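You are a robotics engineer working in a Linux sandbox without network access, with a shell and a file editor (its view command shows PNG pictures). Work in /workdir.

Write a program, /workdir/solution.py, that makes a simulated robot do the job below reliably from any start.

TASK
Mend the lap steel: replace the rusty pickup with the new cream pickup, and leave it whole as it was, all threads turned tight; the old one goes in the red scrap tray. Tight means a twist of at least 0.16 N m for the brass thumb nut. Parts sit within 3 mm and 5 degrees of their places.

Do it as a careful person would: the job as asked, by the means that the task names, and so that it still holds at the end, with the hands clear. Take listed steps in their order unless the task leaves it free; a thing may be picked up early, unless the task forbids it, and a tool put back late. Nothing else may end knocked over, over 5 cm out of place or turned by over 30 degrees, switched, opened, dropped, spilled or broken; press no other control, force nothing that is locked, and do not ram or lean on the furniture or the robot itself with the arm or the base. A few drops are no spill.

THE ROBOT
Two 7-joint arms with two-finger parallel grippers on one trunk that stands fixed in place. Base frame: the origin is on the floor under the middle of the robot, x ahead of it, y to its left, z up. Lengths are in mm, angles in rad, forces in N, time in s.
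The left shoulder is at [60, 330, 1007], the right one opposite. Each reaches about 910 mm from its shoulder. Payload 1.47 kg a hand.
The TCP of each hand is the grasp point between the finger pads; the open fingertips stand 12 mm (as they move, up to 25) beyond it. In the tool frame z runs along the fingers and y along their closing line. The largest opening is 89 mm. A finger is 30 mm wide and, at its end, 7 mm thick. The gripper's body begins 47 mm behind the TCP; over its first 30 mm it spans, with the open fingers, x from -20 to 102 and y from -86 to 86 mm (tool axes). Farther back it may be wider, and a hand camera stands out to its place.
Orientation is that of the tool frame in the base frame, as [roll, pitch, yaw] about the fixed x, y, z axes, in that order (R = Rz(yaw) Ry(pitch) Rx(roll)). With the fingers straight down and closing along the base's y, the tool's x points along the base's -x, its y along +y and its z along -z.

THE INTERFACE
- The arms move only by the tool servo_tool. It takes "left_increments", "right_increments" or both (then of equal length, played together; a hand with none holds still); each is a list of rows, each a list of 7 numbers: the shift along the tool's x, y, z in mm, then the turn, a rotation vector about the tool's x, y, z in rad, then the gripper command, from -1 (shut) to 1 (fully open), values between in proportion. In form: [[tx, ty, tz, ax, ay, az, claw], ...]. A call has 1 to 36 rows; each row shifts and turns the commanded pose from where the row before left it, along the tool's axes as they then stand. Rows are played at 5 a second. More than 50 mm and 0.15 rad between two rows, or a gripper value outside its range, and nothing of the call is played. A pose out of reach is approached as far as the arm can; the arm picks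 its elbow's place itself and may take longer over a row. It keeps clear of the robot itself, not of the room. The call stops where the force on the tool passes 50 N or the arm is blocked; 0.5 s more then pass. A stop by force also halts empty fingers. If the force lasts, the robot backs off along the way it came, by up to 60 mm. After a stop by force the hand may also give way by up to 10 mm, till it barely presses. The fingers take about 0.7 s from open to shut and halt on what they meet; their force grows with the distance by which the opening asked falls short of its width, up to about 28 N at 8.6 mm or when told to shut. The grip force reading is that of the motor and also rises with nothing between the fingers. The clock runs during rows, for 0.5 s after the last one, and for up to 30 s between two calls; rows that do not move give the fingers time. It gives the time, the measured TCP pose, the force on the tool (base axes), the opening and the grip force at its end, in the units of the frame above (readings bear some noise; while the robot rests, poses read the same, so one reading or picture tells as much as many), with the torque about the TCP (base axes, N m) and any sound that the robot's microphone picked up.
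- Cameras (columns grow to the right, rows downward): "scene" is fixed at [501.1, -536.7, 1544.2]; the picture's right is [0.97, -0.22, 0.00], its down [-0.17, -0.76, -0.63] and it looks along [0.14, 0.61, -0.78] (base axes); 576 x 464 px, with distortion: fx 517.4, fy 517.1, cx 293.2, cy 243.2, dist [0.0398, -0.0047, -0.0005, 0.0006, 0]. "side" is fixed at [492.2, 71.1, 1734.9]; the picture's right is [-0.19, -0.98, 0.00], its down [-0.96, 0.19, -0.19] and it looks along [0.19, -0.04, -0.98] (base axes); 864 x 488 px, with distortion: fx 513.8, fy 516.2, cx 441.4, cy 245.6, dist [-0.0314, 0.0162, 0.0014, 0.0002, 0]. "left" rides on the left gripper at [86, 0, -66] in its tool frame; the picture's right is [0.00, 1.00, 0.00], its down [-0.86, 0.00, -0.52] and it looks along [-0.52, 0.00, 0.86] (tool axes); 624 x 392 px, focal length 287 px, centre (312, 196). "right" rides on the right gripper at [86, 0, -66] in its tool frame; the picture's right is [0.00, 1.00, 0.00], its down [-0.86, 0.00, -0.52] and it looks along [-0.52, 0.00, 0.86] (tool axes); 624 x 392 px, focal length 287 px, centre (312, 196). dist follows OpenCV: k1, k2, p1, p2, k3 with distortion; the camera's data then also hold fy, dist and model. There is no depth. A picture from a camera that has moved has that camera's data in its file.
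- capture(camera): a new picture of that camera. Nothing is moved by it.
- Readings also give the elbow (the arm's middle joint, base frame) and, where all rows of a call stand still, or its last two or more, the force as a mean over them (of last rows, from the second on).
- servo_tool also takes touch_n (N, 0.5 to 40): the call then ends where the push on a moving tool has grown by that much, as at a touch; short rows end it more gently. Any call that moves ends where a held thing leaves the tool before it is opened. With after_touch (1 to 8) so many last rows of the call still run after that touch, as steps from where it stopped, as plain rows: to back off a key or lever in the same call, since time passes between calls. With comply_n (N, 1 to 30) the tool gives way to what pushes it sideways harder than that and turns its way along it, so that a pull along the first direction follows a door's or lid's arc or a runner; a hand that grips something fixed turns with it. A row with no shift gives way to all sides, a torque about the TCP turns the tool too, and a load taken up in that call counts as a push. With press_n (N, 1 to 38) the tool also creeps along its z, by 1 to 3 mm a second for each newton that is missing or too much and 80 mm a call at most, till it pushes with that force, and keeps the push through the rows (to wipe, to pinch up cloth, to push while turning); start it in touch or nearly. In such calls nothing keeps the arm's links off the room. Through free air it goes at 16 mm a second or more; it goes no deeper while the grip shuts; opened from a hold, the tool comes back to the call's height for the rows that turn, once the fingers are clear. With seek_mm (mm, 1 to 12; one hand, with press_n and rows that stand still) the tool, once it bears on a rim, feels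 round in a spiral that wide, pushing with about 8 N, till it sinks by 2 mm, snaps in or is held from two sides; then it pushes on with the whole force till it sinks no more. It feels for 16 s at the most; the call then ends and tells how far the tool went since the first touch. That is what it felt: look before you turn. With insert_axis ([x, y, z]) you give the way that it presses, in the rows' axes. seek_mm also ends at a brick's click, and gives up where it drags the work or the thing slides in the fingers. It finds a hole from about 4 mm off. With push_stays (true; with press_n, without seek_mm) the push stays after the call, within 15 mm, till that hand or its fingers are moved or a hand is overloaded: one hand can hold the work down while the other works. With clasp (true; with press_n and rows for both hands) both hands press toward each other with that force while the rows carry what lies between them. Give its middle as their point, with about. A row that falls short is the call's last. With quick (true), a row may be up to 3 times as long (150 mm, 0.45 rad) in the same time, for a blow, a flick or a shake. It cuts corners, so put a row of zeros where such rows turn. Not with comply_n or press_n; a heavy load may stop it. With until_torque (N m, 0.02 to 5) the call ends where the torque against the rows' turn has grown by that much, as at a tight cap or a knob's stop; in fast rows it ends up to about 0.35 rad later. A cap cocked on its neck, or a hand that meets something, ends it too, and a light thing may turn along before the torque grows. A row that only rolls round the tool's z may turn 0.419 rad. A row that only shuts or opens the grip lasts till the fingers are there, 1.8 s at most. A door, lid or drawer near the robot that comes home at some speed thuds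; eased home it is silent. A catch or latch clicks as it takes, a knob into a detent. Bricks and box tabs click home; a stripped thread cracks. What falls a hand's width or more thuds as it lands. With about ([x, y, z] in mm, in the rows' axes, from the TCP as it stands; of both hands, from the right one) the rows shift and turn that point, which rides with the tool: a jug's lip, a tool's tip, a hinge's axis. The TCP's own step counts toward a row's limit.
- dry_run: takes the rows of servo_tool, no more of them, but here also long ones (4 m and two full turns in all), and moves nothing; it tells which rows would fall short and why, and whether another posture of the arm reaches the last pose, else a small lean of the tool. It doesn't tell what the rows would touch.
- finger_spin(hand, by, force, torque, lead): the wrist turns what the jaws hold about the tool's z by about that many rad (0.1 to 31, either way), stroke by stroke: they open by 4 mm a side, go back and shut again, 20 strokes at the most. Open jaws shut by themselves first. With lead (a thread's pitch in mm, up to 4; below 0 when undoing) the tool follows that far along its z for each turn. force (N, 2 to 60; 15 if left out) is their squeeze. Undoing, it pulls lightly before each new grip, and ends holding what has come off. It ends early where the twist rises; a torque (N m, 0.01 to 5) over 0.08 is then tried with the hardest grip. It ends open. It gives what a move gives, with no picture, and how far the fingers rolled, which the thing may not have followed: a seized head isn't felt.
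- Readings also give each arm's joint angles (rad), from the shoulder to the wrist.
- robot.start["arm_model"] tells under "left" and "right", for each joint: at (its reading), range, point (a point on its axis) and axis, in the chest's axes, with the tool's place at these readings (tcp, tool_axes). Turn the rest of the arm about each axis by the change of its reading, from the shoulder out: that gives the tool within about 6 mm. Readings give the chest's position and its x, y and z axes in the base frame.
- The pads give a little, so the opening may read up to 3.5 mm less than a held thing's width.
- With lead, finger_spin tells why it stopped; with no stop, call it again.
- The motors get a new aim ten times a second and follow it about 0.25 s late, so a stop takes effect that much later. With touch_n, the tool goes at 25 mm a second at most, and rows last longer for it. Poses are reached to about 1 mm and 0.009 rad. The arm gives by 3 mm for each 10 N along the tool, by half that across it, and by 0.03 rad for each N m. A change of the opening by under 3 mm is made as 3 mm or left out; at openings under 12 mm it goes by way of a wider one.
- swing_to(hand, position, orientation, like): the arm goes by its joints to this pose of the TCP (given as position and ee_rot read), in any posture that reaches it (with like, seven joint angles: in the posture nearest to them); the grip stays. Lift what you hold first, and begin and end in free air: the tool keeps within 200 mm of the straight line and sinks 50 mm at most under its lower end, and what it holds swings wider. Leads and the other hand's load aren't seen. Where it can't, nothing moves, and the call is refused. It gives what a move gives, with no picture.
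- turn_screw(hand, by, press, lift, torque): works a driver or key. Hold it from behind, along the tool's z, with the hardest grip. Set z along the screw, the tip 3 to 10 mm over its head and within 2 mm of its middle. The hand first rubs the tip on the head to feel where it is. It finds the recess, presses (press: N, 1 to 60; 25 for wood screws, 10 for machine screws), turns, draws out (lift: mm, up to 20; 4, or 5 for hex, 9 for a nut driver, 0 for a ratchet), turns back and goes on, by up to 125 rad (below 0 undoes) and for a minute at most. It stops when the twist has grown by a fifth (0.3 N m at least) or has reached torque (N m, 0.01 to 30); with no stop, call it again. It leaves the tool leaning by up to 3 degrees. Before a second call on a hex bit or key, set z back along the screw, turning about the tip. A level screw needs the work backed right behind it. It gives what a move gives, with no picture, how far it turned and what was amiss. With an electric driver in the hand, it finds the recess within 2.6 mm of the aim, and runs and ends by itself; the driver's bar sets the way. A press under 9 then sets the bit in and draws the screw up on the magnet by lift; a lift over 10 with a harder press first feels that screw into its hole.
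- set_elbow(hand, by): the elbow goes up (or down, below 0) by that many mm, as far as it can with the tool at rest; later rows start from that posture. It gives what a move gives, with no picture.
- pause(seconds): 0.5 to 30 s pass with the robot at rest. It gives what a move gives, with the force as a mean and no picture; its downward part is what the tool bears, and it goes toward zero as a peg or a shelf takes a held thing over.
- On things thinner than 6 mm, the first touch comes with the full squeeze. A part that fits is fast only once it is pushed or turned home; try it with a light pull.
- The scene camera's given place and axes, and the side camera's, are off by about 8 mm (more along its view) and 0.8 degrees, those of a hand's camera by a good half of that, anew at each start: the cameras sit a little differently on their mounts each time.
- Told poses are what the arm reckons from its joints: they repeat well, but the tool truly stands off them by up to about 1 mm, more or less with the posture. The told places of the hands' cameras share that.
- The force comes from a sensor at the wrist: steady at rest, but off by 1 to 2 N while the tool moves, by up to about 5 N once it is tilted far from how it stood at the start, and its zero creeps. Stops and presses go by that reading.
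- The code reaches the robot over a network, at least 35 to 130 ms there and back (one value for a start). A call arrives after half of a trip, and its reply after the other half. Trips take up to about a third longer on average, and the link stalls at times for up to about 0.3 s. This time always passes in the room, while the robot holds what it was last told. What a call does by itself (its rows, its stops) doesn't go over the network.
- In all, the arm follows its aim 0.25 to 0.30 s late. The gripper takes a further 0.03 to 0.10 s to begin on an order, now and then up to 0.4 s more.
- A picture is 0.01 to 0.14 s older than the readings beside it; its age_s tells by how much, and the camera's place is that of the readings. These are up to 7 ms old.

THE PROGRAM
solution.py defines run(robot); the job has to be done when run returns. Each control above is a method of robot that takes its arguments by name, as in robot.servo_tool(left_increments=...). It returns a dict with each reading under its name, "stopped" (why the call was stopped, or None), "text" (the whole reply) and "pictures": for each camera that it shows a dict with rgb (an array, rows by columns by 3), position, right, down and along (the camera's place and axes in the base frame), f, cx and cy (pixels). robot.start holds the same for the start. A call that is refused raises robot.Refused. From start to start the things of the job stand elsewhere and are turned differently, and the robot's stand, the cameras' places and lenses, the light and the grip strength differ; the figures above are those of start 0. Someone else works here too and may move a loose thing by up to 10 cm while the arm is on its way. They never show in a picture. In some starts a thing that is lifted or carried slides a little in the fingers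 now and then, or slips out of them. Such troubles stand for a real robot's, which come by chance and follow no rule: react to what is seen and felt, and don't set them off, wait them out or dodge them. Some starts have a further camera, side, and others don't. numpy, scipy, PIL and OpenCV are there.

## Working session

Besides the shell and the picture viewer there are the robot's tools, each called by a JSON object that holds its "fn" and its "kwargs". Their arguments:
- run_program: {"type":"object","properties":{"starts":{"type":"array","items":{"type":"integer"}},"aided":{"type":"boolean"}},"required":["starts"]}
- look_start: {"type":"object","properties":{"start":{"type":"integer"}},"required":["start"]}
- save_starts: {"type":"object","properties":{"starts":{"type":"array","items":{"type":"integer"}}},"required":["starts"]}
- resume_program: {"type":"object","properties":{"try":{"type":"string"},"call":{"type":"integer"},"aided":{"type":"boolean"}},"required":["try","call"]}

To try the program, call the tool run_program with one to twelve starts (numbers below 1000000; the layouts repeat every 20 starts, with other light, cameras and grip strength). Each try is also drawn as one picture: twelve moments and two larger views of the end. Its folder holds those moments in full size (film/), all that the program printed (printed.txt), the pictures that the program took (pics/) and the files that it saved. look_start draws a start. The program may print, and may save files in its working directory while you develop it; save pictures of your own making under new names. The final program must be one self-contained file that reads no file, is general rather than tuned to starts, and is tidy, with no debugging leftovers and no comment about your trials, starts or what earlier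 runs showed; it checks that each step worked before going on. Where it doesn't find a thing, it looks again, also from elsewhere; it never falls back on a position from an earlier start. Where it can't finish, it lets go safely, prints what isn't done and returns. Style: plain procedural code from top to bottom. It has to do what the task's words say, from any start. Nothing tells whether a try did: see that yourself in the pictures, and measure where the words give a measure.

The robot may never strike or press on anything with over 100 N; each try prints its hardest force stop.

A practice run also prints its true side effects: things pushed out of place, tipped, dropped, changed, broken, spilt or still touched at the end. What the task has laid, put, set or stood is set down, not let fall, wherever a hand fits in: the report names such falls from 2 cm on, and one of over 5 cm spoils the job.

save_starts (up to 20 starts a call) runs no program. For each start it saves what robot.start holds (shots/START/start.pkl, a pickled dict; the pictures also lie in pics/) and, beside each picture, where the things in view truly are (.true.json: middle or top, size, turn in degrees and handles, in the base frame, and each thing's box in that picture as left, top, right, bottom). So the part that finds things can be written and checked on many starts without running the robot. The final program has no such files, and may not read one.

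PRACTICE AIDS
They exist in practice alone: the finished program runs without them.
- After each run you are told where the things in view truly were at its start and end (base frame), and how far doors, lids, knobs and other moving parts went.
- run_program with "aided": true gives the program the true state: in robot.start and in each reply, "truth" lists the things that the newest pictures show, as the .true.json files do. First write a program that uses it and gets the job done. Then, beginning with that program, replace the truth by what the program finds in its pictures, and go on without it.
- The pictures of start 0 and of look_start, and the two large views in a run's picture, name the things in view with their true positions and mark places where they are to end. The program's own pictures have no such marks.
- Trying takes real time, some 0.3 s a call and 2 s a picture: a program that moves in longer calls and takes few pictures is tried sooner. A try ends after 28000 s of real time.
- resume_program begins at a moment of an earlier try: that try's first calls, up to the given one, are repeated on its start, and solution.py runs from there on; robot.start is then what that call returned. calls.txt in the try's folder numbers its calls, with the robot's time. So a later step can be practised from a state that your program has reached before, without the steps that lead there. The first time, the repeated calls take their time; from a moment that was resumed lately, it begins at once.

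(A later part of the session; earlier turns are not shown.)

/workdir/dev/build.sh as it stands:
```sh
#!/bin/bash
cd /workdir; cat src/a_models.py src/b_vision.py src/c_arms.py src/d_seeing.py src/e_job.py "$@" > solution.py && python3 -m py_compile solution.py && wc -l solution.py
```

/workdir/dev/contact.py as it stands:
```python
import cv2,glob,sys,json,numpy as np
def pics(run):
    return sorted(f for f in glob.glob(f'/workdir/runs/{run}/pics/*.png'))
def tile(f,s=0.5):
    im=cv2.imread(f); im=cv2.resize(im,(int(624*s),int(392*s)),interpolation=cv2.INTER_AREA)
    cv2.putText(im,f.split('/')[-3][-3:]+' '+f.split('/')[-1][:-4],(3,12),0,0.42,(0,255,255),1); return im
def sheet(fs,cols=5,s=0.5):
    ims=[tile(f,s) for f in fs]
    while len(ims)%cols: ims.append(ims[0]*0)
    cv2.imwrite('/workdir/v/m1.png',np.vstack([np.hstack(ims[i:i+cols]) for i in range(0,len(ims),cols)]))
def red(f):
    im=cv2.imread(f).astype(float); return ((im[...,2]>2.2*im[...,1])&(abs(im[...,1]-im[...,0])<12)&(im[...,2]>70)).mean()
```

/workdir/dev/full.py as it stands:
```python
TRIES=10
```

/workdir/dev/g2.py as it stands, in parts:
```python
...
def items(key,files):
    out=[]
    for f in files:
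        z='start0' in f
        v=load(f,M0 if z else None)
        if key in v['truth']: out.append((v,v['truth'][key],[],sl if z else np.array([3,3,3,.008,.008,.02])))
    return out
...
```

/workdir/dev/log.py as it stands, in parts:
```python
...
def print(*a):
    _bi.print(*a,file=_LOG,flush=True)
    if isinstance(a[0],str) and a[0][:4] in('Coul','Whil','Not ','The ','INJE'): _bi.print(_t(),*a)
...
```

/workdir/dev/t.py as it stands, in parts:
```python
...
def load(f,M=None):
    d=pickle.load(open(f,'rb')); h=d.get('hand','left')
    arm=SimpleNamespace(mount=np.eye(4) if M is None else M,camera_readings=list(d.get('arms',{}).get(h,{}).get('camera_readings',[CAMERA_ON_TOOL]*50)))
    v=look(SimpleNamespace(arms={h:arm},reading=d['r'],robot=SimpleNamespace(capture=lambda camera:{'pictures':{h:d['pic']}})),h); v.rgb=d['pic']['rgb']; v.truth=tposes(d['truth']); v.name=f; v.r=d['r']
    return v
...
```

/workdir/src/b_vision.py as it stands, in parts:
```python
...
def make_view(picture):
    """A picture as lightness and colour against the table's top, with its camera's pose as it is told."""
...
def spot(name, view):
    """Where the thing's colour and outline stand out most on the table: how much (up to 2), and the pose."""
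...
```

View /workdir/v/m1.png

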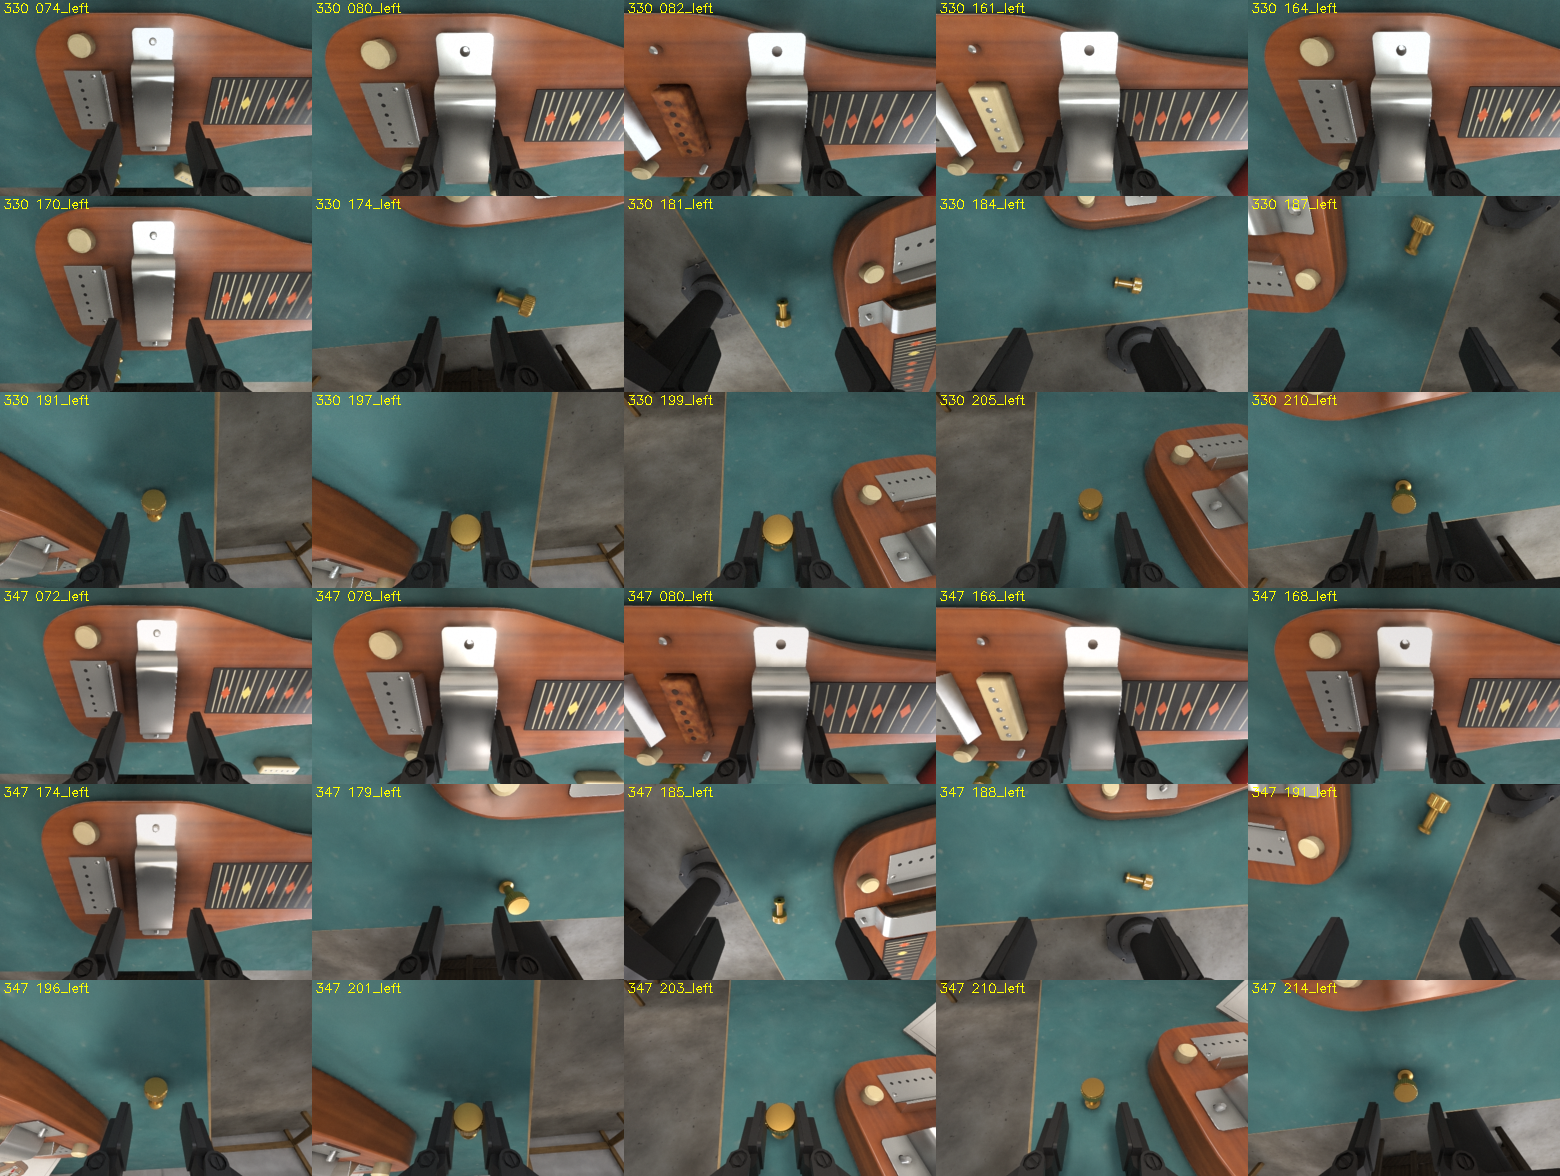

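```bash
cd /workdir; python3 - <<'EOF'
exec(open('/workdir/dev/contact.py').read())
p=pics('065_start331'); print(len(p))
sheet(p[-36:-11],5,0.5)
EOF
sed -n '120,165p' runs/065_start331/calls.txt | tr '\n' ';'
```

```text
61
120 403.2 s capture;121 405.1 s servo_tool;122 407.0 s swing_to;123 408.4 s servo_tool;124 413.4 s servo_tool;125 414.4 s servo_tool;126 414.5 s capture;127 415.4 s servo_tool;128 417.2 s servo_tool;129 419.2 s servo_tool;130 421.2 s servo_tool;131 423.4 s servo_tool;132 425.1 s swing_to;133 426.4 s servo_tool;134 430.0 s servo_tool;135 431.0 s servo_tool;136 431.1 s capture;137 431.9 s servo_tool;138 435.1 s servo_tool;139 435.2 s capture;140 438.4 s servo_tool;141 439.2 s servo_tool;142 439.3 s capture;143 446.4 s servo_tool;144 448.4 s servo_tool;145 449.6 s servo_tool;146 449.7 s capture;147 450.7 s servo_tool;148 452.7 s servo_tool;149 454.9 s servo_tool;150 456.5 s servo_tool;151 456.6 s capture;152 465.3 s servo_tool;153 465.4 s capture;154 466.4 s servo_tool;155 468.4 s servo_tool;156 471.5 s servo_tool;157 473.3 s servo_tool;158 474.7 s servo_tool;159 474.8 s capture;160 476.9 s servo_tool;161 478.6 s swing_to;162 479.4 s servo_tool;163 483.4 s servo_tool;164 484.4 s servo_tool;165 484.5 s capture;
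```

View /workdir/v/m1.png

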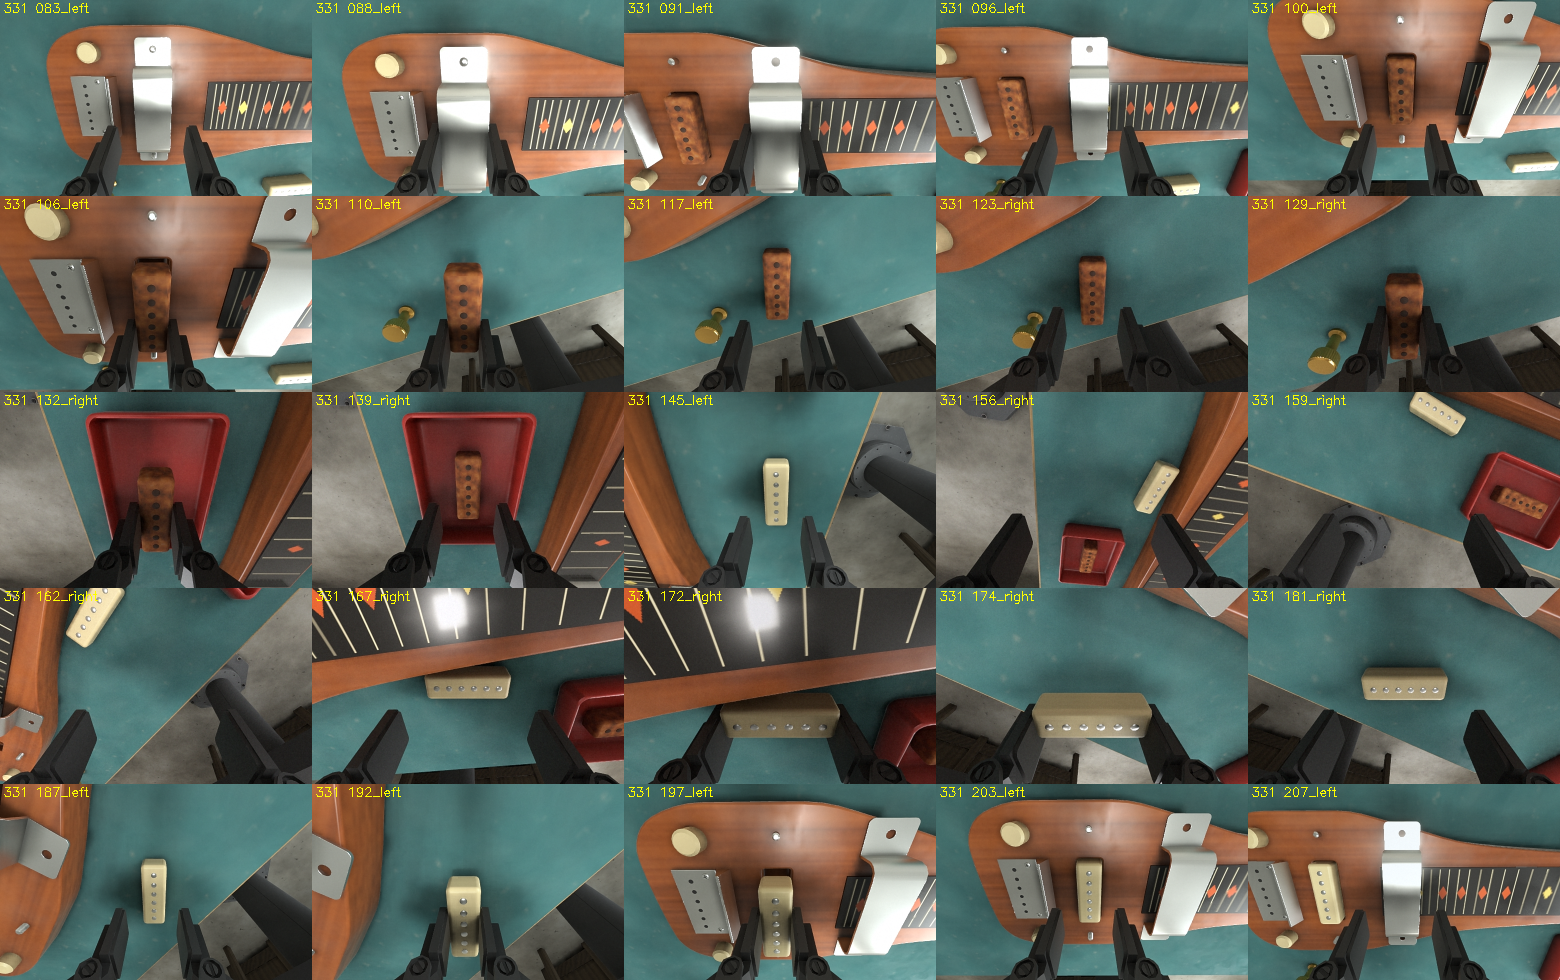

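```bash
cd /workdir; cat > dev/an6.py <<'EOF'
exec(open('/workdir/dev/t.py').read())
from multiprocessing import Pool
import os
cv2.setNumThreads(1)
def one(s):
    d=pickle.load(open(f'/workdir/shots/{s}/start.pkl','rb'))
    truth={}
    for f in glob.glob(f'/workdir/shots/{s}/pics/*.true.json'):
        j=json.load(open(f)); j=j if isinstance(j,list) else j.get('things',j)
        for t in j: truth[t['name']]=t
    views={c:make_view(p) for c,p in d['pictures'].items() if c!='side'}
    out=[s,'side' in d['pictures']]
    for name,key in (('guitar','rusty pickup'),('tray','red scrap tray'),('new pickup','new cream pickup')):
        sc,pose=max((spot(name,v) for v in views.values()),key=lambda i:i[0])
        t=truth.get(key); c=t and (t.get('centre') or t.get('middle'))
        out.append((round(sc,2),None if not t else round(float(np.hypot(*(pose[:2,3]-c[:2]))))))
    return out
ss=sorted(map(int,os.listdir('/workdir/shots')))
with Pool(2) as p: res=p.map(one,ss)
print('without side camera:',[r[0] for r in res if not r[1]])
for k,name in enumerate(('guitar','tray','new pickup'),2):
    print(name,'unseen',[r[0] for r in res if r[k][0]<=0.5],'wrong',[(r[0],r[k]) for r in res if r[k][0]>0.5 and (r[k][1] or 0)>35])
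EOF
OMP_NUM_THREADS=1 timeout 570 python3 dev/an6.py
```

```text
(no output)
```

```bash
cd /workdir; python3 - <<'EOF'
import os,pickle,time
ss=sorted(map(int,os.listdir('/workdir/shots')))
print([s for s in ss if 'side' not in pickle.load(open(f'/workdir/shots/{s}/start.pkl','rb'))['pictures']])
exec(open('/workdir/dev/t.py').read())
d=pickle.load(open('/workdir/shots/1000/start.pkl','rb')); v=make_view(d['pictures']['scene'])
for n in ('guitar','tray','new pickup'):
    t=time.time(); spot(n,v); print(n,time.time()-t)
EOF
sed -i 's/^ss=.*/ss=list(range(1000,1060))/' dev/an6.py; (OMP_NUM_THREADS=1 python3 dev/an6.py > /tmp/an6.txt 2>&1 &) ; sleep 420; cat /tmp/an6.txt
```

```text
[]
guitar 3.216013193130493
tray 0.15221619606018066
new pickup 0.195265531539917
without side camera: []
guitar unseen [] wrong [(1000, (0.89, 86)), (1006, (0.96, 42)), (1011, (0.85, 101)), (1016, (1.19, 36)), (1020, (0.79, 83)), (1025, (0.87, 70)), (1029, (0.87, 41)), (1032, (0.95, 38)), (1038, (0.92, 49)), (1043, (1.0, 49)), (1047, (0.72, 43)), (1048, (0.9, 37)), (1051, (0.88, 36)), (1056, (1.07, 53))]
tray unseen [] wrong [(1013, (1.54, 46)), (1045, (1.53, 36))]
new pickup unseen [] wrong []
```

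```bash
cd /workdir; cat > dev/noside.py <<'EOF'
_begin2=begin
def begin(robot):
    robot.start["pictures"].pop("side",None)
    job=_begin2(robot); print('While testing, cameras:',list(job.robot.start["pictures"])); return job
EOF
dev/build.sh dev/log.py dev/full.py dev/noside.py
```

```text
1582 solution.py
```

{"fn": "run_program", "kwargs": {"starts": [1011,1000,1020,1025,1013,1056], "aided": true}}

```text
start 1011: the program ran to its end; ended at 626 s after 184 calls; force stops 0; side effects: none; picture: runs/067_start1011/film.png
truly, at the start (base frame, mm): new cream pickup middle [574.0, -128.0, 751.0], turned -173.0 degrees; chrome hand rest middle [735.0, 100.0, 794.0], turned -90.0 degrees; brass thumb nut middle [671.0, 100.0, 803.0], turned -90.0 degrees; rusty pickup middle [735.0, 100.0, 783.0], turned -90.0 degrees; scrap top [595.0, -300.0, 744.0], turned -90.0 degrees; red scrap tray middle [595.0, -300.0, 755.0], turned -90.0 degrees; lap steel guitar middle [735.0, -182.0, 768.0], turned -90.0 degrees
truly, at the end (base frame, mm): new cream pickup middle [736.0, 100.0, 783.0], turned -90.0 degrees; chrome hand rest middle [736.0, 100.0, 794.0], turned -90.0 degrees; brass thumb nut middle [671.0, 100.0, 803.0], turned -133.0 degrees; rusty pickup middle [594.0, -298.0, 755.0], turned 0.0 degrees; scrap top [595.0, -300.0, 744.0], turned -90.0 degrees; red scrap tray middle [595.0, -300.0, 755.0], turned -90.0 degrees
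    0 While testing, cameras: ['scene', 'right', 'left']
  622 The lap steel is mended.

start 1000: the program ran to its end; ended at 689 s after 207 calls; force stops 0; side effects: none; picture: runs/067_start1000/film.png
truly, at the start (base frame, mm): new cream pickup middle [594.0, -16.0, 751.0], turned 176.0 degrees; chrome hand rest middle [735.0, 200.0, 794.0], turned -90.0 degrees; brass thumb nut middle [671.0, 200.0, 803.0], turned -90.0 degrees; rusty pickup middle [735.0, 200.0, 783.0], turned -90.0 degrees; scrap top [595.0, -200.0, 744.0], turned -90.0 degrees; red scrap tray middle [595.0, -200.0, 755.0], turned -90.0 degrees; lap steel guitar middle [735.0, -82.0, 768.0], turned -90.0 degrees
truly, at the end (base frame, mm): new cream pickup middle [736.0, 200.0, 783.0], turned -90.0 degrees; chrome hand rest middle [736.0, 201.0, 794.0], turned -90.0 degrees; brass thumb nut middle [672.0, 201.0, 803.0], turned -109.0 degrees; rusty pickup middle [595.0, -198.0, 755.0], turned 180.0 degrees; scrap top [595.0, -200.0, 744.0], turned -90.0 degrees; red scrap tray middle [595.0, -200.0, 755.0], turned -90.0 degrees
    0 While testing, cameras: ['scene', 'right', 'left']
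  299 Could not yet put the old pickup in the tray: the old pickup slipped from the fingers.
  686 The lap steel is mended.

start 1020: the program ran to its end; ended at 657 s after 200 calls; force stops 0; side effects: none; picture: runs/067_start1020/film.png
truly, at the start (base frame, mm): new cream pickup middle [594.0, -16.0, 751.0], turned 176.0 degrees; chrome hand rest middle [735.0, 200.0, 794.0], turned -90.0 degrees; brass thumb nut middle [671.0, 200.0, 803.0], turned -90.0 degrees; rusty pickup middle [735.0, 200.0, 783.0], turned -90.0 degrees; scrap top [595.0, -200.0, 744.0], turned -90.0 degrees; red scrap tray middle [595.0, -200.0, 755.0], turned -90.0 degrees
truly, at the end (base frame, mm): new cream pickup middle [735.0, 199.0, 783.0], turned -90.0 degrees; chrome hand rest middle [735.0, 199.0, 794.0], turned -90.0 degrees; brass thumb nut middle [671.0, 199.0, 803.0], turned -117.0 degrees; rusty pickup middle [595.0, -198.0, 755.0], turned 0.0 degrees; scrap top [595.0, -200.0, 744.0], turned -90.0 degrees; red scrap tray middle [595.0, -200.0, 755.0], turned -90.0 degrees
    0 While testing, cameras: ['scene', 'right', 'left']
  277 Could not yet take the hand rest off: the hand rest slipped from the fingers.
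  651 The lap steel is mended.

start 1025: the program ran to its end; ended at 736 s after 215 calls; force stops 0; side effects: none; picture: runs/067_start1025/film.png
truly, at the start (base frame, mm): new cream pickup middle [574.0, 178.0, 751.0], turned 2.0 degrees; chrome hand rest middle [735.0, 250.0, 794.0], turned -90.0 degrees; brass thumb nut middle [671.0, 250.0, 803.0], turned -90.0 degrees; rusty pickup middle [735.0, 250.0, 783.0], turned -90.0 degrees; scrap top [595.0, -150.0, 744.0], turned -90.0 degrees; red scrap tray middle [595.0, -150.0, 755.0], turned -90.0 degrees
truly, at the end (base frame, mm): new cream pickup middle [736.0, 250.0, 783.0], turned 90.0 degrees; chrome hand rest middle [736.0, 250.0, 794.0], turned -90.0 degrees; brass thumb nut middle [671.0, 250.0, 803.0], turned 61.0 degrees; rusty pickup middle [597.0, -152.0, 755.0], turned -180.0 degrees; scrap top [595.0, -150.0, 744.0], turned -90.0 degrees; red scrap tray middle [595.0, -150.0, 755.0], turned -90.0 degrees
    0 While testing, cameras: ['scene', 'right', 'left']
  485 Could not yet screw the nut tight: the nut is not where it was.
  732 The lap steel is mended.

start 1013: the program ran to its end; ended at 761 s after 192 calls; force stops 0; side effects: none; picture: runs/067_start1013/film.png
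truly, at the start (base frame, mm): new cream pickup middle [564.0, 176.0, 751.0], turned -26.0 degrees; chrome hand rest middle [735.0, 300.0, 794.0], turned -90.0 degrees; brass thumb nut middle [671.0, 300.0, 803.0], turned -90.0 degrees; rusty pickup middle [735.0, 300.0, 783.0], turned -90.0 degrees; scrap top [595.0, -100.0, 744.0], turned -90.0 degrees; red scrap tray middle [595.0, -100.0, 755.0], turned -90.0 degrees; lap steel guitar middle [735.0, 18.0, 768.0], turned -90.0 degrees
truly, at the end (base frame, mm): new cream pickup middle [735.0, 299.0, 783.0], turned -90.0 degrees; chrome hand rest middle [736.0, 299.0, 794.0], turned -90.0 degrees; brass thumb nut middle [671.0, 300.0, 803.0], turned -179.0 degrees; scrap top [595.0, -100.0, 744.0], turned -90.0 degrees
    0 While testing, cameras: ['scene', 'right', 'left']
  314 Could not yet take the nut off: the nut slipped from the fingers.
  755 The lap steel is mended.

start 1056: the program ran to its end; ended at 629 s after 182 calls; force stops 0; side effects: none; picture: runs/067_start1056/film.png
truly, at the start (base frame, mm): new cream pickup middle [566.0, 144.0, 751.0], turned 122.0 degrees; chrome hand rest middle [735.0, 200.0, 794.0], turned -90.0 degrees; brass thumb nut middle [671.0, 200.0, 803.0], turned -90.0 degrees; rusty pickup middle [735.0, 200.0, 783.0], turned -90.0 degrees; scrap top [595.0, -200.0, 744.0], turned -90.0 degrees; red scrap tray middle [595.0, -200.0, 755.0], turned -90.0 degrees
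truly, at the end (base frame, mm): new cream pickup middle [735.0, 200.0, 783.0], turned 90.0 degrees; chrome hand rest middle [736.0, 200.0, 794.0], turned -90.0 degrees; brass thumb nut middle [671.0, 200.0, 803.0], turned -115.0 degrees; rusty pickup middle [596.0, -200.0, 755.0], turned 0.0 degrees; scrap top [595.0, -200.0, 744.0], turned -90.0 degrees; red scrap tray middle [595.0, -200.0, 755.0], turned -90.0 degrees
    0 While testing, cameras: ['scene', 'right', 'left']
  624 The lap steel is mended.
```

```bash
cd /workdir; dev/build.sh; cmp solution.py good/v3.py && echo "plain build restored"; for d in $(ls -d runs/* | tail -6); do echo "$d: $(grep -h LOWER $d/log.txt | sed 's/ aside.*//; s/.*LOWER//' | tr '\n' ';') twist $(grep holds_twist $d/log.txt | tail -1 | sed 's/.*Mz \([^ ]*\).*/\1/')"; done
```

```text
1499 solution.py
plain build restored
runs/067_start1000:  nut gap -0.7; hand rest gap 0.2; old pickup gap -0.2; old pickup gap -2.6; new pickup gap 0.5; hand rest gap -0.2; nut gap -0.7; twist 0.22
runs/067_start1011:  nut gap 0.1; hand rest gap -0.1; old pickup gap -0.6; old pickup gap -3.3; new pickup gap 0.2; hand rest gap 0.7; nut gap 0.8; twist 0.19
runs/067_start1013:  nut gap -0.2; hand rest gap 0.1; old pickup gap -1.3; new pickup gap -0.0; hand rest gap 0.4; nut gap -1.0; twist 0.22
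runs/067_start1020:  nut gap 0.2; hand rest gap -0.4; old pickup gap 5.0; old pickup gap -2.9; new pickup gap 0.2; hand rest gap -0.7; nut gap -0.7; twist 0.23
runs/067_start1025:  nut gap -0.9; hand rest gap -0.7; old pickup gap -0.9; new pickup gap 0.7; hand rest gap 0.4; nut gap -0.8; nut gap -0.5; twist 0.25
runs/067_start1056:  nut gap -0.4; hand rest gap 0.0; old pickup gap -0.4; old pickup gap -2.9; new pickup gap 0.6; hand rest gap 0.2; nut gap -0.2; twist 0.27
```

```bash
cd /workdir; cmp solution.py good/v3.py && echo "solution.py is the plain v3"; cmp solution.py runs/066_start347/solution.py && echo "same file as the last unaided tries"; wc -l solution.py; grep -nE 'truth|pickle|open\(|DEV|INJECT' solution.py; ls runs | tail -3
```

```text
solution.py is the plain v3
same file as the last unaided tries
1499 solution.py
067_start1020
067_start1025
067_start1056
```

{"fn": "run_program", "kwargs": {"starts": [48208,51309,62010,73511,84612,95713,106814,217915,329016,430117,541218,652319]}}

```text
start 48208: the program ran to its end; ended at 652 s after 184 calls; force stops 0; side effects: none; picture: runs/068_start48208/film.png
truly, at the start (base frame, mm): new cream pickup middle [585.0, 116.0, 751.0], turned -42.0 degrees; chrome hand rest middle [735.0, 150.0, 794.0], turned -90.0 degrees; brass thumb nut middle [671.0, 150.0, 803.0], turned -90.0 degrees; rusty pickup middle [735.0, 150.0, 783.0], turned -90.0 degrees; scrap top [595.0, -250.0, 744.0], turned -90.0 degrees; red scrap tray middle [595.0, -250.0, 755.0], turned -90.0 degrees; lap steel guitar middle [735.0, -132.0, 768.0], turned -90.0 degrees
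truly, at the end (base frame, mm): new cream pickup middle [736.0, 149.0, 783.0], turned -90.0 degrees; chrome hand rest middle [736.0, 150.0, 794.0], turned -90.0 degrees; brass thumb nut middle [671.0, 150.0, 803.0], turned -144.0 degrees; rusty pickup middle [595.0, -249.0, 755.0], turned 0.0 degrees; scrap top [595.0, -250.0, 744.0], turned -90.0 degrees; red scrap tray middle [595.0, -250.0, 755.0], turned -90.0 degrees
The lap steel is mended.

start 51309: the program ran to its end; ended at 703 s after 200 calls; force stops 0; side effects: none; picture: runs/068_start51309/film.png
truly, at the start (base frame, mm): new cream pickup middle [556.0, 56.0, 751.0], turned 34.0 degrees; chrome hand rest middle [735.0, 200.0, 794.0], turned -90.0 degrees; brass thumb nut middle [671.0, 200.0, 803.0], turned -90.0 degrees; rusty pickup middle [735.0, 200.0, 783.0], turned -90.0 degrees; scrap top [595.0, -200.0, 744.0], turned -90.0 degrees; red scrap tray middle [595.0, -200.0, 755.0], turned -90.0 degrees
truly, at the end (base frame, mm): new cream pickup middle [735.0, 201.0, 783.0], turned 90.0 degrees; chrome hand rest middle [735.0, 201.0, 794.0], turned -90.0 degrees; brass thumb nut middle [671.0, 201.0, 803.0], turned 32.0 degrees; rusty pickup middle [596.0, -199.0, 755.0], turned 0.0 degrees; scrap top [595.0, -200.0, 744.0], turned -90.0 degrees; red scrap tray middle [595.0, -200.0, 755.0], turned -90.0 degrees
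The lap steel is mended.

start 62010: the program ran to its end; ended at 636 s after 183 calls; force stops 0; side effects: none; picture: runs/068_start62010/film.png
truly, at the start (base frame, mm): new cream pickup middle [554.0, 128.0, 751.0], turned -34.0 degrees; chrome hand rest middle [735.0, 200.0, 794.0], turned -90.0 degrees; brass thumb nut middle [671.0, 200.0, 803.0], turned -90.0 degrees; rusty pickup middle [735.0, 200.0, 783.0], turned -90.0 degrees; scrap top [595.0, -200.0, 744.0], turned -90.0 degrees; red scrap tray middle [595.0, -200.0, 755.0], turned -90.0 degrees; lap steel guitar middle [735.0, -82.0, 768.0], turned -90.0 degrees
truly, at the end (base frame, mm): new cream pickup middle [735.0, 198.0, 783.0], turned -90.0 degrees; chrome hand rest middle [735.0, 198.0, 794.0], turned -90.0 degrees; brass thumb nut middle [670.0, 198.0, 803.0], turned -118.0 degrees; rusty pickup middle [595.0, -198.0, 755.0], turned 0.0 degrees; scrap top [595.0, -200.0, 744.0], turned -90.0 degrees; red scrap tray middle [595.0, -200.0, 755.0], turned -90.0 degrees
The lap steel is mended.

start 73511: the program ran to its end; ended at 664 s after 197 calls; force stops 0; side effects: none; picture: runs/068_start73511/film.png
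truly, at the start (base frame, mm): new cream pickup middle [574.0, -128.0, 751.0], turned -173.0 degrees; chrome hand rest middle [735.0, 100.0, 794.0], turned -90.0 degrees; brass thumb nut middle [671.0, 100.0, 803.0], turned -90.0 degrees; rusty pickup middle [735.0, 100.0, 783.0], turned -90.0 degrees; scrap top [595.0, -300.0, 744.0], turned -90.0 degrees; red scrap tray middle [595.0, -300.0, 755.0], turned -90.0 degrees
truly, at the end (base frame, mm): new cream pickup middle [735.0, 100.0, 783.0], turned -90.0 degrees; chrome hand rest middle [736.0, 100.0, 794.0], turned -90.0 degrees; brass thumb nut middle [672.0, 100.0, 803.0], turned -120.0 degrees; rusty pickup middle [596.0, -299.0, 755.0], turned 0.0 degrees; scrap top [595.0, -300.0, 744.0], turned -90.0 degrees; red scrap tray middle [595.0, -300.0, 755.0], turned -90.0 degrees
The lap steel is mended.

start 84612: the program ran to its end; ended at 631 s after 184 calls; force stops 0; side effects: none; picture: runs/068_start84612/film.png
truly, at the start (base frame, mm): new cream pickup middle [586.0, -32.0, 751.0], turned -11.0 degrees; chrome hand rest middle [735.0, 200.0, 794.0], turned -90.0 degrees; brass thumb nut middle [671.0, 200.0, 803.0], turned -90.0 degrees; rusty pickup middle [735.0, 200.0, 783.0], turned -90.0 degrees; scrap top [595.0, -200.0, 744.0], turned -90.0 degrees; red scrap tray middle [595.0, -200.0, 755.0], turned -90.0 degrees
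truly, at the end (base frame, mm): new cream pickup middle [736.0, 199.0, 783.0], turned 90.0 degrees; chrome hand rest middle [736.0, 199.0, 794.0], turned -90.0 degrees; brass thumb nut middle [672.0, 200.0, 803.0], turned -117.0 degrees; rusty pickup middle [596.0, -198.0, 755.0], turned 0.0 degrees; scrap top [595.0, -200.0, 744.0], turned -90.0 degrees; red scrap tray middle [595.0, -200.0, 755.0], turned -90.0 degrees
The lap steel is mended.

start 95713: the program ran to its end; ended at 579 s after 165 calls; force stops 0; side effects: none; picture: runs/068_start95713/film.png
truly, at the start (base frame, mm): new cream pickup middle [564.0, 176.0, 751.0], turned -26.0 degrees; chrome hand rest middle [735.0, 300.0, 794.0], turned -90.0 degrees; brass thumb nut middle [671.0, 300.0, 803.0], turned -90.0 degrees; rusty pickup middle [735.0, 300.0, 783.0], turned -90.0 degrees; scrap top [595.0, -100.0, 744.0], turned -90.0 degrees; red scrap tray middle [595.0, -100.0, 755.0], turned -90.0 degrees
truly, at the end (base frame, mm): new cream pickup middle [736.0, 301.0, 783.0], turned -90.0 degrees; chrome hand rest middle [736.0, 300.0, 794.0], turned -90.0 degrees; brass thumb nut middle [671.0, 301.0, 803.0], turned 68.0 degrees; scrap top [595.0, -100.0, 744.0], turned -90.0 degrees
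The lap steel is mended.

start 106814: the program ran to its end; ended at 771 s after 222 calls; force stops 0; side effects: none; picture: runs/068_start106814/film.png
truly, at the start (base frame, mm): new cream pickup middle [553.0, 16.0, 751.0], turned 156.0 degrees; chrome hand rest middle [735.0, 250.0, 794.0], turned -90.0 degrees; brass thumb nut middle [671.0, 250.0, 803.0], turned -90.0 degrees; rusty pickup middle [735.0, 250.0, 783.0], turned -90.0 degrees; scrap top [595.0, -150.0, 744.0], turned -90.0 degrees; red scrap tray middle [595.0, -150.0, 755.0], turned -90.0 degrees; lap steel guitar middle [735.0, -32.0, 768.0], turned -90.0 degrees
truly, at the end (base frame, mm): new cream pickup middle [735.0, 250.0, 783.0], turned -90.0 degrees; chrome hand rest middle [735.0, 250.0, 794.0], turned -90.0 degrees; brass thumb nut middle [671.0, 250.0, 803.0], turned -142.0 degrees; rusty pickup middle [595.0, -152.0, 755.0], turned -180.0 degrees; scrap top [595.0, -150.0, 744.0], turned -90.0 degrees; red scrap tray middle [595.0, -150.0, 755.0], turned -90.0 degrees
Could not yet fit the new pickup: the new pickup slipped from the fingers.
The lap steel is mended.

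start 217915: the program ran to its end; ended at 653 s after 192 calls; force stops 0; side effects: none; picture: runs/068_start217915/film.png
truly, at the start (base frame, mm): new cream pickup middle [558.0, 62.0, 751.0], turned 145.0 degrees; chrome hand rest middle [735.0, 200.0, 794.0], turned -90.0 degrees; brass thumb nut middle [671.0, 200.0, 803.0], turned -90.0 degrees; rusty pickup middle [735.0, 200.0, 783.0], turned -90.0 degrees; scrap top [595.0, -200.0, 744.0], turned -90.0 degrees; red scrap tray middle [595.0, -200.0, 755.0], turned -90.0 degrees; lap steel guitar middle [735.0, -82.0, 768.0], turned -90.0 degrees
truly, at the end (base frame, mm): new cream pickup middle [735.0, 199.0, 783.0], turned 90.0 degrees; chrome hand rest middle [735.0, 200.0, 794.0], turned -90.0 degrees; brass thumb nut middle [671.0, 200.0, 803.0], turned 62.0 degrees; rusty pickup middle [596.0, -199.0, 755.0], turned 0.0 degrees; scrap top [595.0, -200.0, 744.0], turned -90.0 degrees; red scrap tray middle [595.0, -200.0, 755.0], turned -90.0 degrees
The lap steel is mended.

start 329016: the program ran to its end; ended at 645 s after 189 calls; force stops 0; side effects: none; picture: runs/068_start329016/film.png
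truly, at the start (base frame, mm): new cream pickup middle [566.0, 144.0, 751.0], turned 122.0 degrees; chrome hand rest middle [735.0, 200.0, 794.0], turned -90.0 degrees; brass thumb nut middle [671.0, 200.0, 803.0], turned -90.0 degrees; rusty pickup middle [735.0, 200.0, 783.0], turned -90.0 degrees; scrap top [595.0, -200.0, 744.0], turned -90.0 degrees; red scrap tray middle [595.0, -200.0, 755.0], turned -90.0 degrees; lap steel guitar middle [735.0, -81.0, 768.0], turned -90.0 degrees
truly, at the end (base frame, mm): new cream pickup middle [735.0, 199.0, 783.0], turned 90.0 degrees; chrome hand rest middle [735.0, 199.0, 794.0], turned -90.0 degrees; brass thumb nut middle [671.0, 199.0, 803.0], turned -116.0 degrees; rusty pickup middle [596.0, -197.0, 755.0], turned 0.0 degrees; scrap top [595.0, -200.0, 744.0], turned -90.0 degrees; red scrap tray middle [595.0, -200.0, 755.0], turned -90.0 degrees
The lap steel is mended.

start 430117: the program ran to its end; ended at 585 s after 163 calls; force stops 0; side effects: none; picture: runs/068_start430117/film.png
truly, at the start (base frame, mm): new cream pickup middle [537.0, 239.0, 751.0], turned -11.0 degrees; chrome hand rest middle [735.0, 250.0, 794.0], turned -90.0 degrees; brass thumb nut middle [671.0, 250.0, 803.0], turned -90.0 degrees; rusty pickup middle [735.0, 250.0, 783.0], turned -90.0 degrees; scrap top [595.0, -150.0, 744.0], turned -90.0 degrees; red scrap tray middle [595.0, -150.0, 755.0], turned -90.0 degrees; lap steel guitar middle [735.0, -32.0, 768.0], turned -90.0 degrees
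truly, at the end (base frame, mm): new cream pickup middle [736.0, 250.0, 783.0], turned -90.0 degrees; chrome hand rest middle [735.0, 250.0, 794.0], turned -90.0 degrees; brass thumb nut middle [671.0, 250.0, 803.0], turned 66.0 degrees; rusty pickup middle [595.0, -152.0, 755.0], turned -180.0 degrees; scrap top [595.0, -150.0, 744.0], turned -90.0 degrees; red scrap tray middle [595.0, -150.0, 755.0], turned -90.0 degrees
The lap steel is mended.

start 541218: the program ran to its end; ended at 840 s after 261 calls; force stops 0; side effects: none; picture: runs/068_start541218/film.png
truly, at the start (base frame, mm): new cream pickup middle [586.0, -62.0, 751.0], turned 150.0 degrees; chrome hand rest middle [735.0, 100.0, 794.0], turned -90.0 degrees; brass thumb nut middle [671.0, 100.0, 803.0], turned -90.0 degrees; rusty pickup middle [735.0, 100.0, 783.0], turned -90.0 degrees; scrap top [595.0, -300.0, 744.0], turned -90.0 degrees; red scrap tray middle [595.0, -300.0, 755.0], turned -90.0 degrees; lap steel guitar middle [735.0, -182.0, 768.0], turned -90.0 degrees
truly, at the end (base frame, mm): new cream pickup middle [735.0, 101.0, 783.0], turned -90.0 degrees; chrome hand rest middle [735.0, 100.0, 794.0], turned -90.0 degrees; brass thumb nut middle [670.0, 100.0, 803.0], turned 118.0 degrees; rusty pickup middle [596.0, -298.0, 755.0], turned 0.0 degrees; scrap top [595.0, -300.0, 744.0], turned -90.0 degrees; red scrap tray middle [595.0, -300.0, 755.0], turned -90.0 degrees
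Could not yet fit the new pickup: the new pickup slipped from the fingers.
Could not yet fit the new pickup: the new pickup slipped from the fingers.
Could not yet fit the new pickup: the new pickup slipped from the fingers.
The lap steel is mended.

start 652319: the program ran to its end; ended at 658 s after 186 calls; force stops 0; side effects: none; picture: runs/068_start652319/film.png
truly, at the start (base frame, mm): new cream pickup middle [612.0, 109.0, 751.0], turned 177.0 degrees; chrome hand rest middle [735.0, 200.0, 794.0], turned -90.0 degrees; brass thumb nut middle [671.0, 200.0, 803.0], turned -90.0 degrees; rusty pickup middle [735.0, 200.0, 783.0], turned -90.0 degrees; scrap top [595.0, -200.0, 744.0], turned -90.0 degrees; red scrap tray middle [595.0, -200.0, 755.0], turned -90.0 degrees; lap steel guitar middle [735.0, -81.0, 768.0], turned -90.0 degrees
truly, at the end (base frame, mm): new cream pickup middle [736.0, 201.0, 783.0], turned -90.0 degrees; chrome hand rest middle [736.0, 201.0, 794.0], turned -90.0 degrees; brass thumb nut middle [672.0, 201.0, 803.0], turned -120.0 degrees; rusty pickup middle [595.0, -198.0, 755.0], turned 0.0 degrees; scrap top [595.0, -200.0, 744.0], turned -90.0 degrees; red scrap tray middle [595.0, -200.0, 755.0], turned -90.0 degrees
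The lap steel is mended.
```

```bash
cd /workdir; cmp solution.py runs/068_start95713/solution.py && echo "solution.py = file of the last tries"; ls -d runs/06[4568]_* | wc -l; echo "-- setbacks"; grep -H -v "The lap steel is mended" runs/06[4568]_*/printed.txt | sed 's#runs/##; s#/printed.txt##'; echo "-- slips / tries with slips / mended"; cat runs/06[4568]_*/printed.txt | grep -c slipped; grep -l slipped runs/06[4568]_*/printed.txt | wc -l; grep -l "is mended" runs/06[4568]_*/printed.txt | wc -l; python3 - <<'EOF'
exec(open('/workdir/dev/contact.py').read())
p=pics('068_start95713')
sheet([f for f in p if red(f)>0.08][-1:]+[p[-1]]+[sorted(glob.glob('/workdir/runs/068_start95713/film/*.png'))[-1]],3,0.75)
EOF
```

```text
solution.py = file of the last tries
48
-- setbacks
065_start324:Could not yet put the old pickup in the tray: the old pickup slipped from the fingers.
065_start330:Could not yet screw the nut tight: the nut is not where it was.
065_start331:Could not yet fit the new pickup: the fingers missed the new pickup.
065_start334:Could not yet fit the new pickup: the new pickup slipped from the fingers.
065_start334:Could not yet fit the new pickup: the new pickup slipped from the fingers.
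065_start334:Could not yet fit the new pickup: the new pickup slipped from the fingers.
066_start337:Could not yet take the nut off: the nut slipped from the fingers.
066_start337:Could not yet put the old pickup in the tray: the old pickup slipped from the fingers.
066_start346:Could not yet put the hand rest back: the hand rest slipped from the fingers.
066_start347:Could not yet screw the nut tight: the nut is not where it was.
068_start106814:Could not yet fit the new pickup: the new pickup slipped from the fingers.
068_start541218:Could not yet fit the new pickup: the new pickup slipped from the fingers.
068_start541218:Could not yet fit the new pickup: the new pickup slipped from the fingers.
068_start541218:Could not yet fit the new pickup: the new pickup slipped from the fingers.
-- slips / tries with slips / mended
11
6
48
```

View /workdir/v/m1.png

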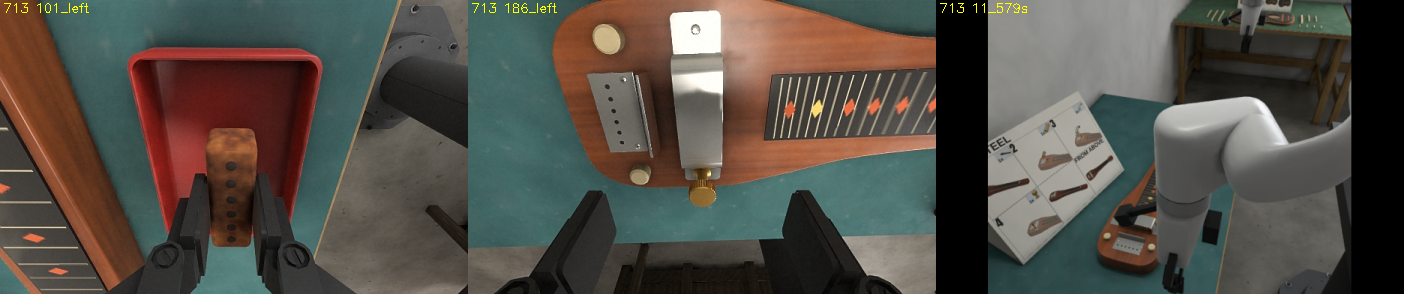

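```bash
cd /workdir && cmp solution.py good/v3.py && echo same && wc -l solution.py && ls runs/068_start95713/pics | tail -30
```

```text
same
1499 solution.py
121_left.json
121_left.png
126_left.json
126_left.png
132_left.json
132_left.png
136_left.json
136_left.png
142_left.json
142_left.png
144_left.json
144_left.png
150_left.json
150_left.png
154_left.json
154_left.png
160_left.json
160_left.png
162_left.json
162_left.png
167_left.json
167_left.png
171_left.json
171_left.png
175_left.json
175_left.png
179_left.json
179_left.png
186_left.json
186_left.png
```

```bash
cd /workdir && ls runs/068_start95713/pics | grep png | tr '\n' ' '; echo; tail -20 runs/068_start95713/printed.txt; grep -n -i -E "start [0-9]|debug|TODO|open\(|truth|imwrite|pickle" solution.py | head
```

```text
000_left.png 000_right.png 000_scene.png 000_side.png 001_scene.png 002_right.png 003_left.png 004_side.png 014_right.png 018_right.png 022_right.png 025_right.png 032_left.png 034_left.png 037_left.png 039_left.png 042_left.png 045_left.png 049_left.png 053_left.png 058_left.png 060_left.png 067_left.png 071_left.png 077_left.png 079_left.png 084_left.png 089_left.png 094_left.png 101_left.png 107_left.png 111_left.png 116_left.png 121_left.png 126_left.png 132_left.png 136_left.png 142_left.png 144_left.png 150_left.png 154_left.png 160_left.png 162_left.png 167_left.png 171_left.png 175_left.png 179_left.png 186_left.png 
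The lap steel is mended.
```

View /workdir/runs/068_start95713/pics/107_left.png

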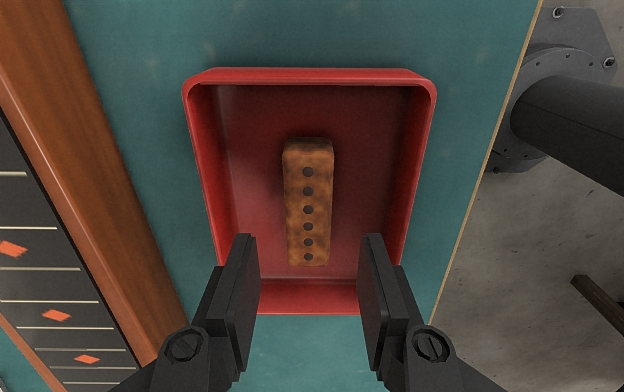

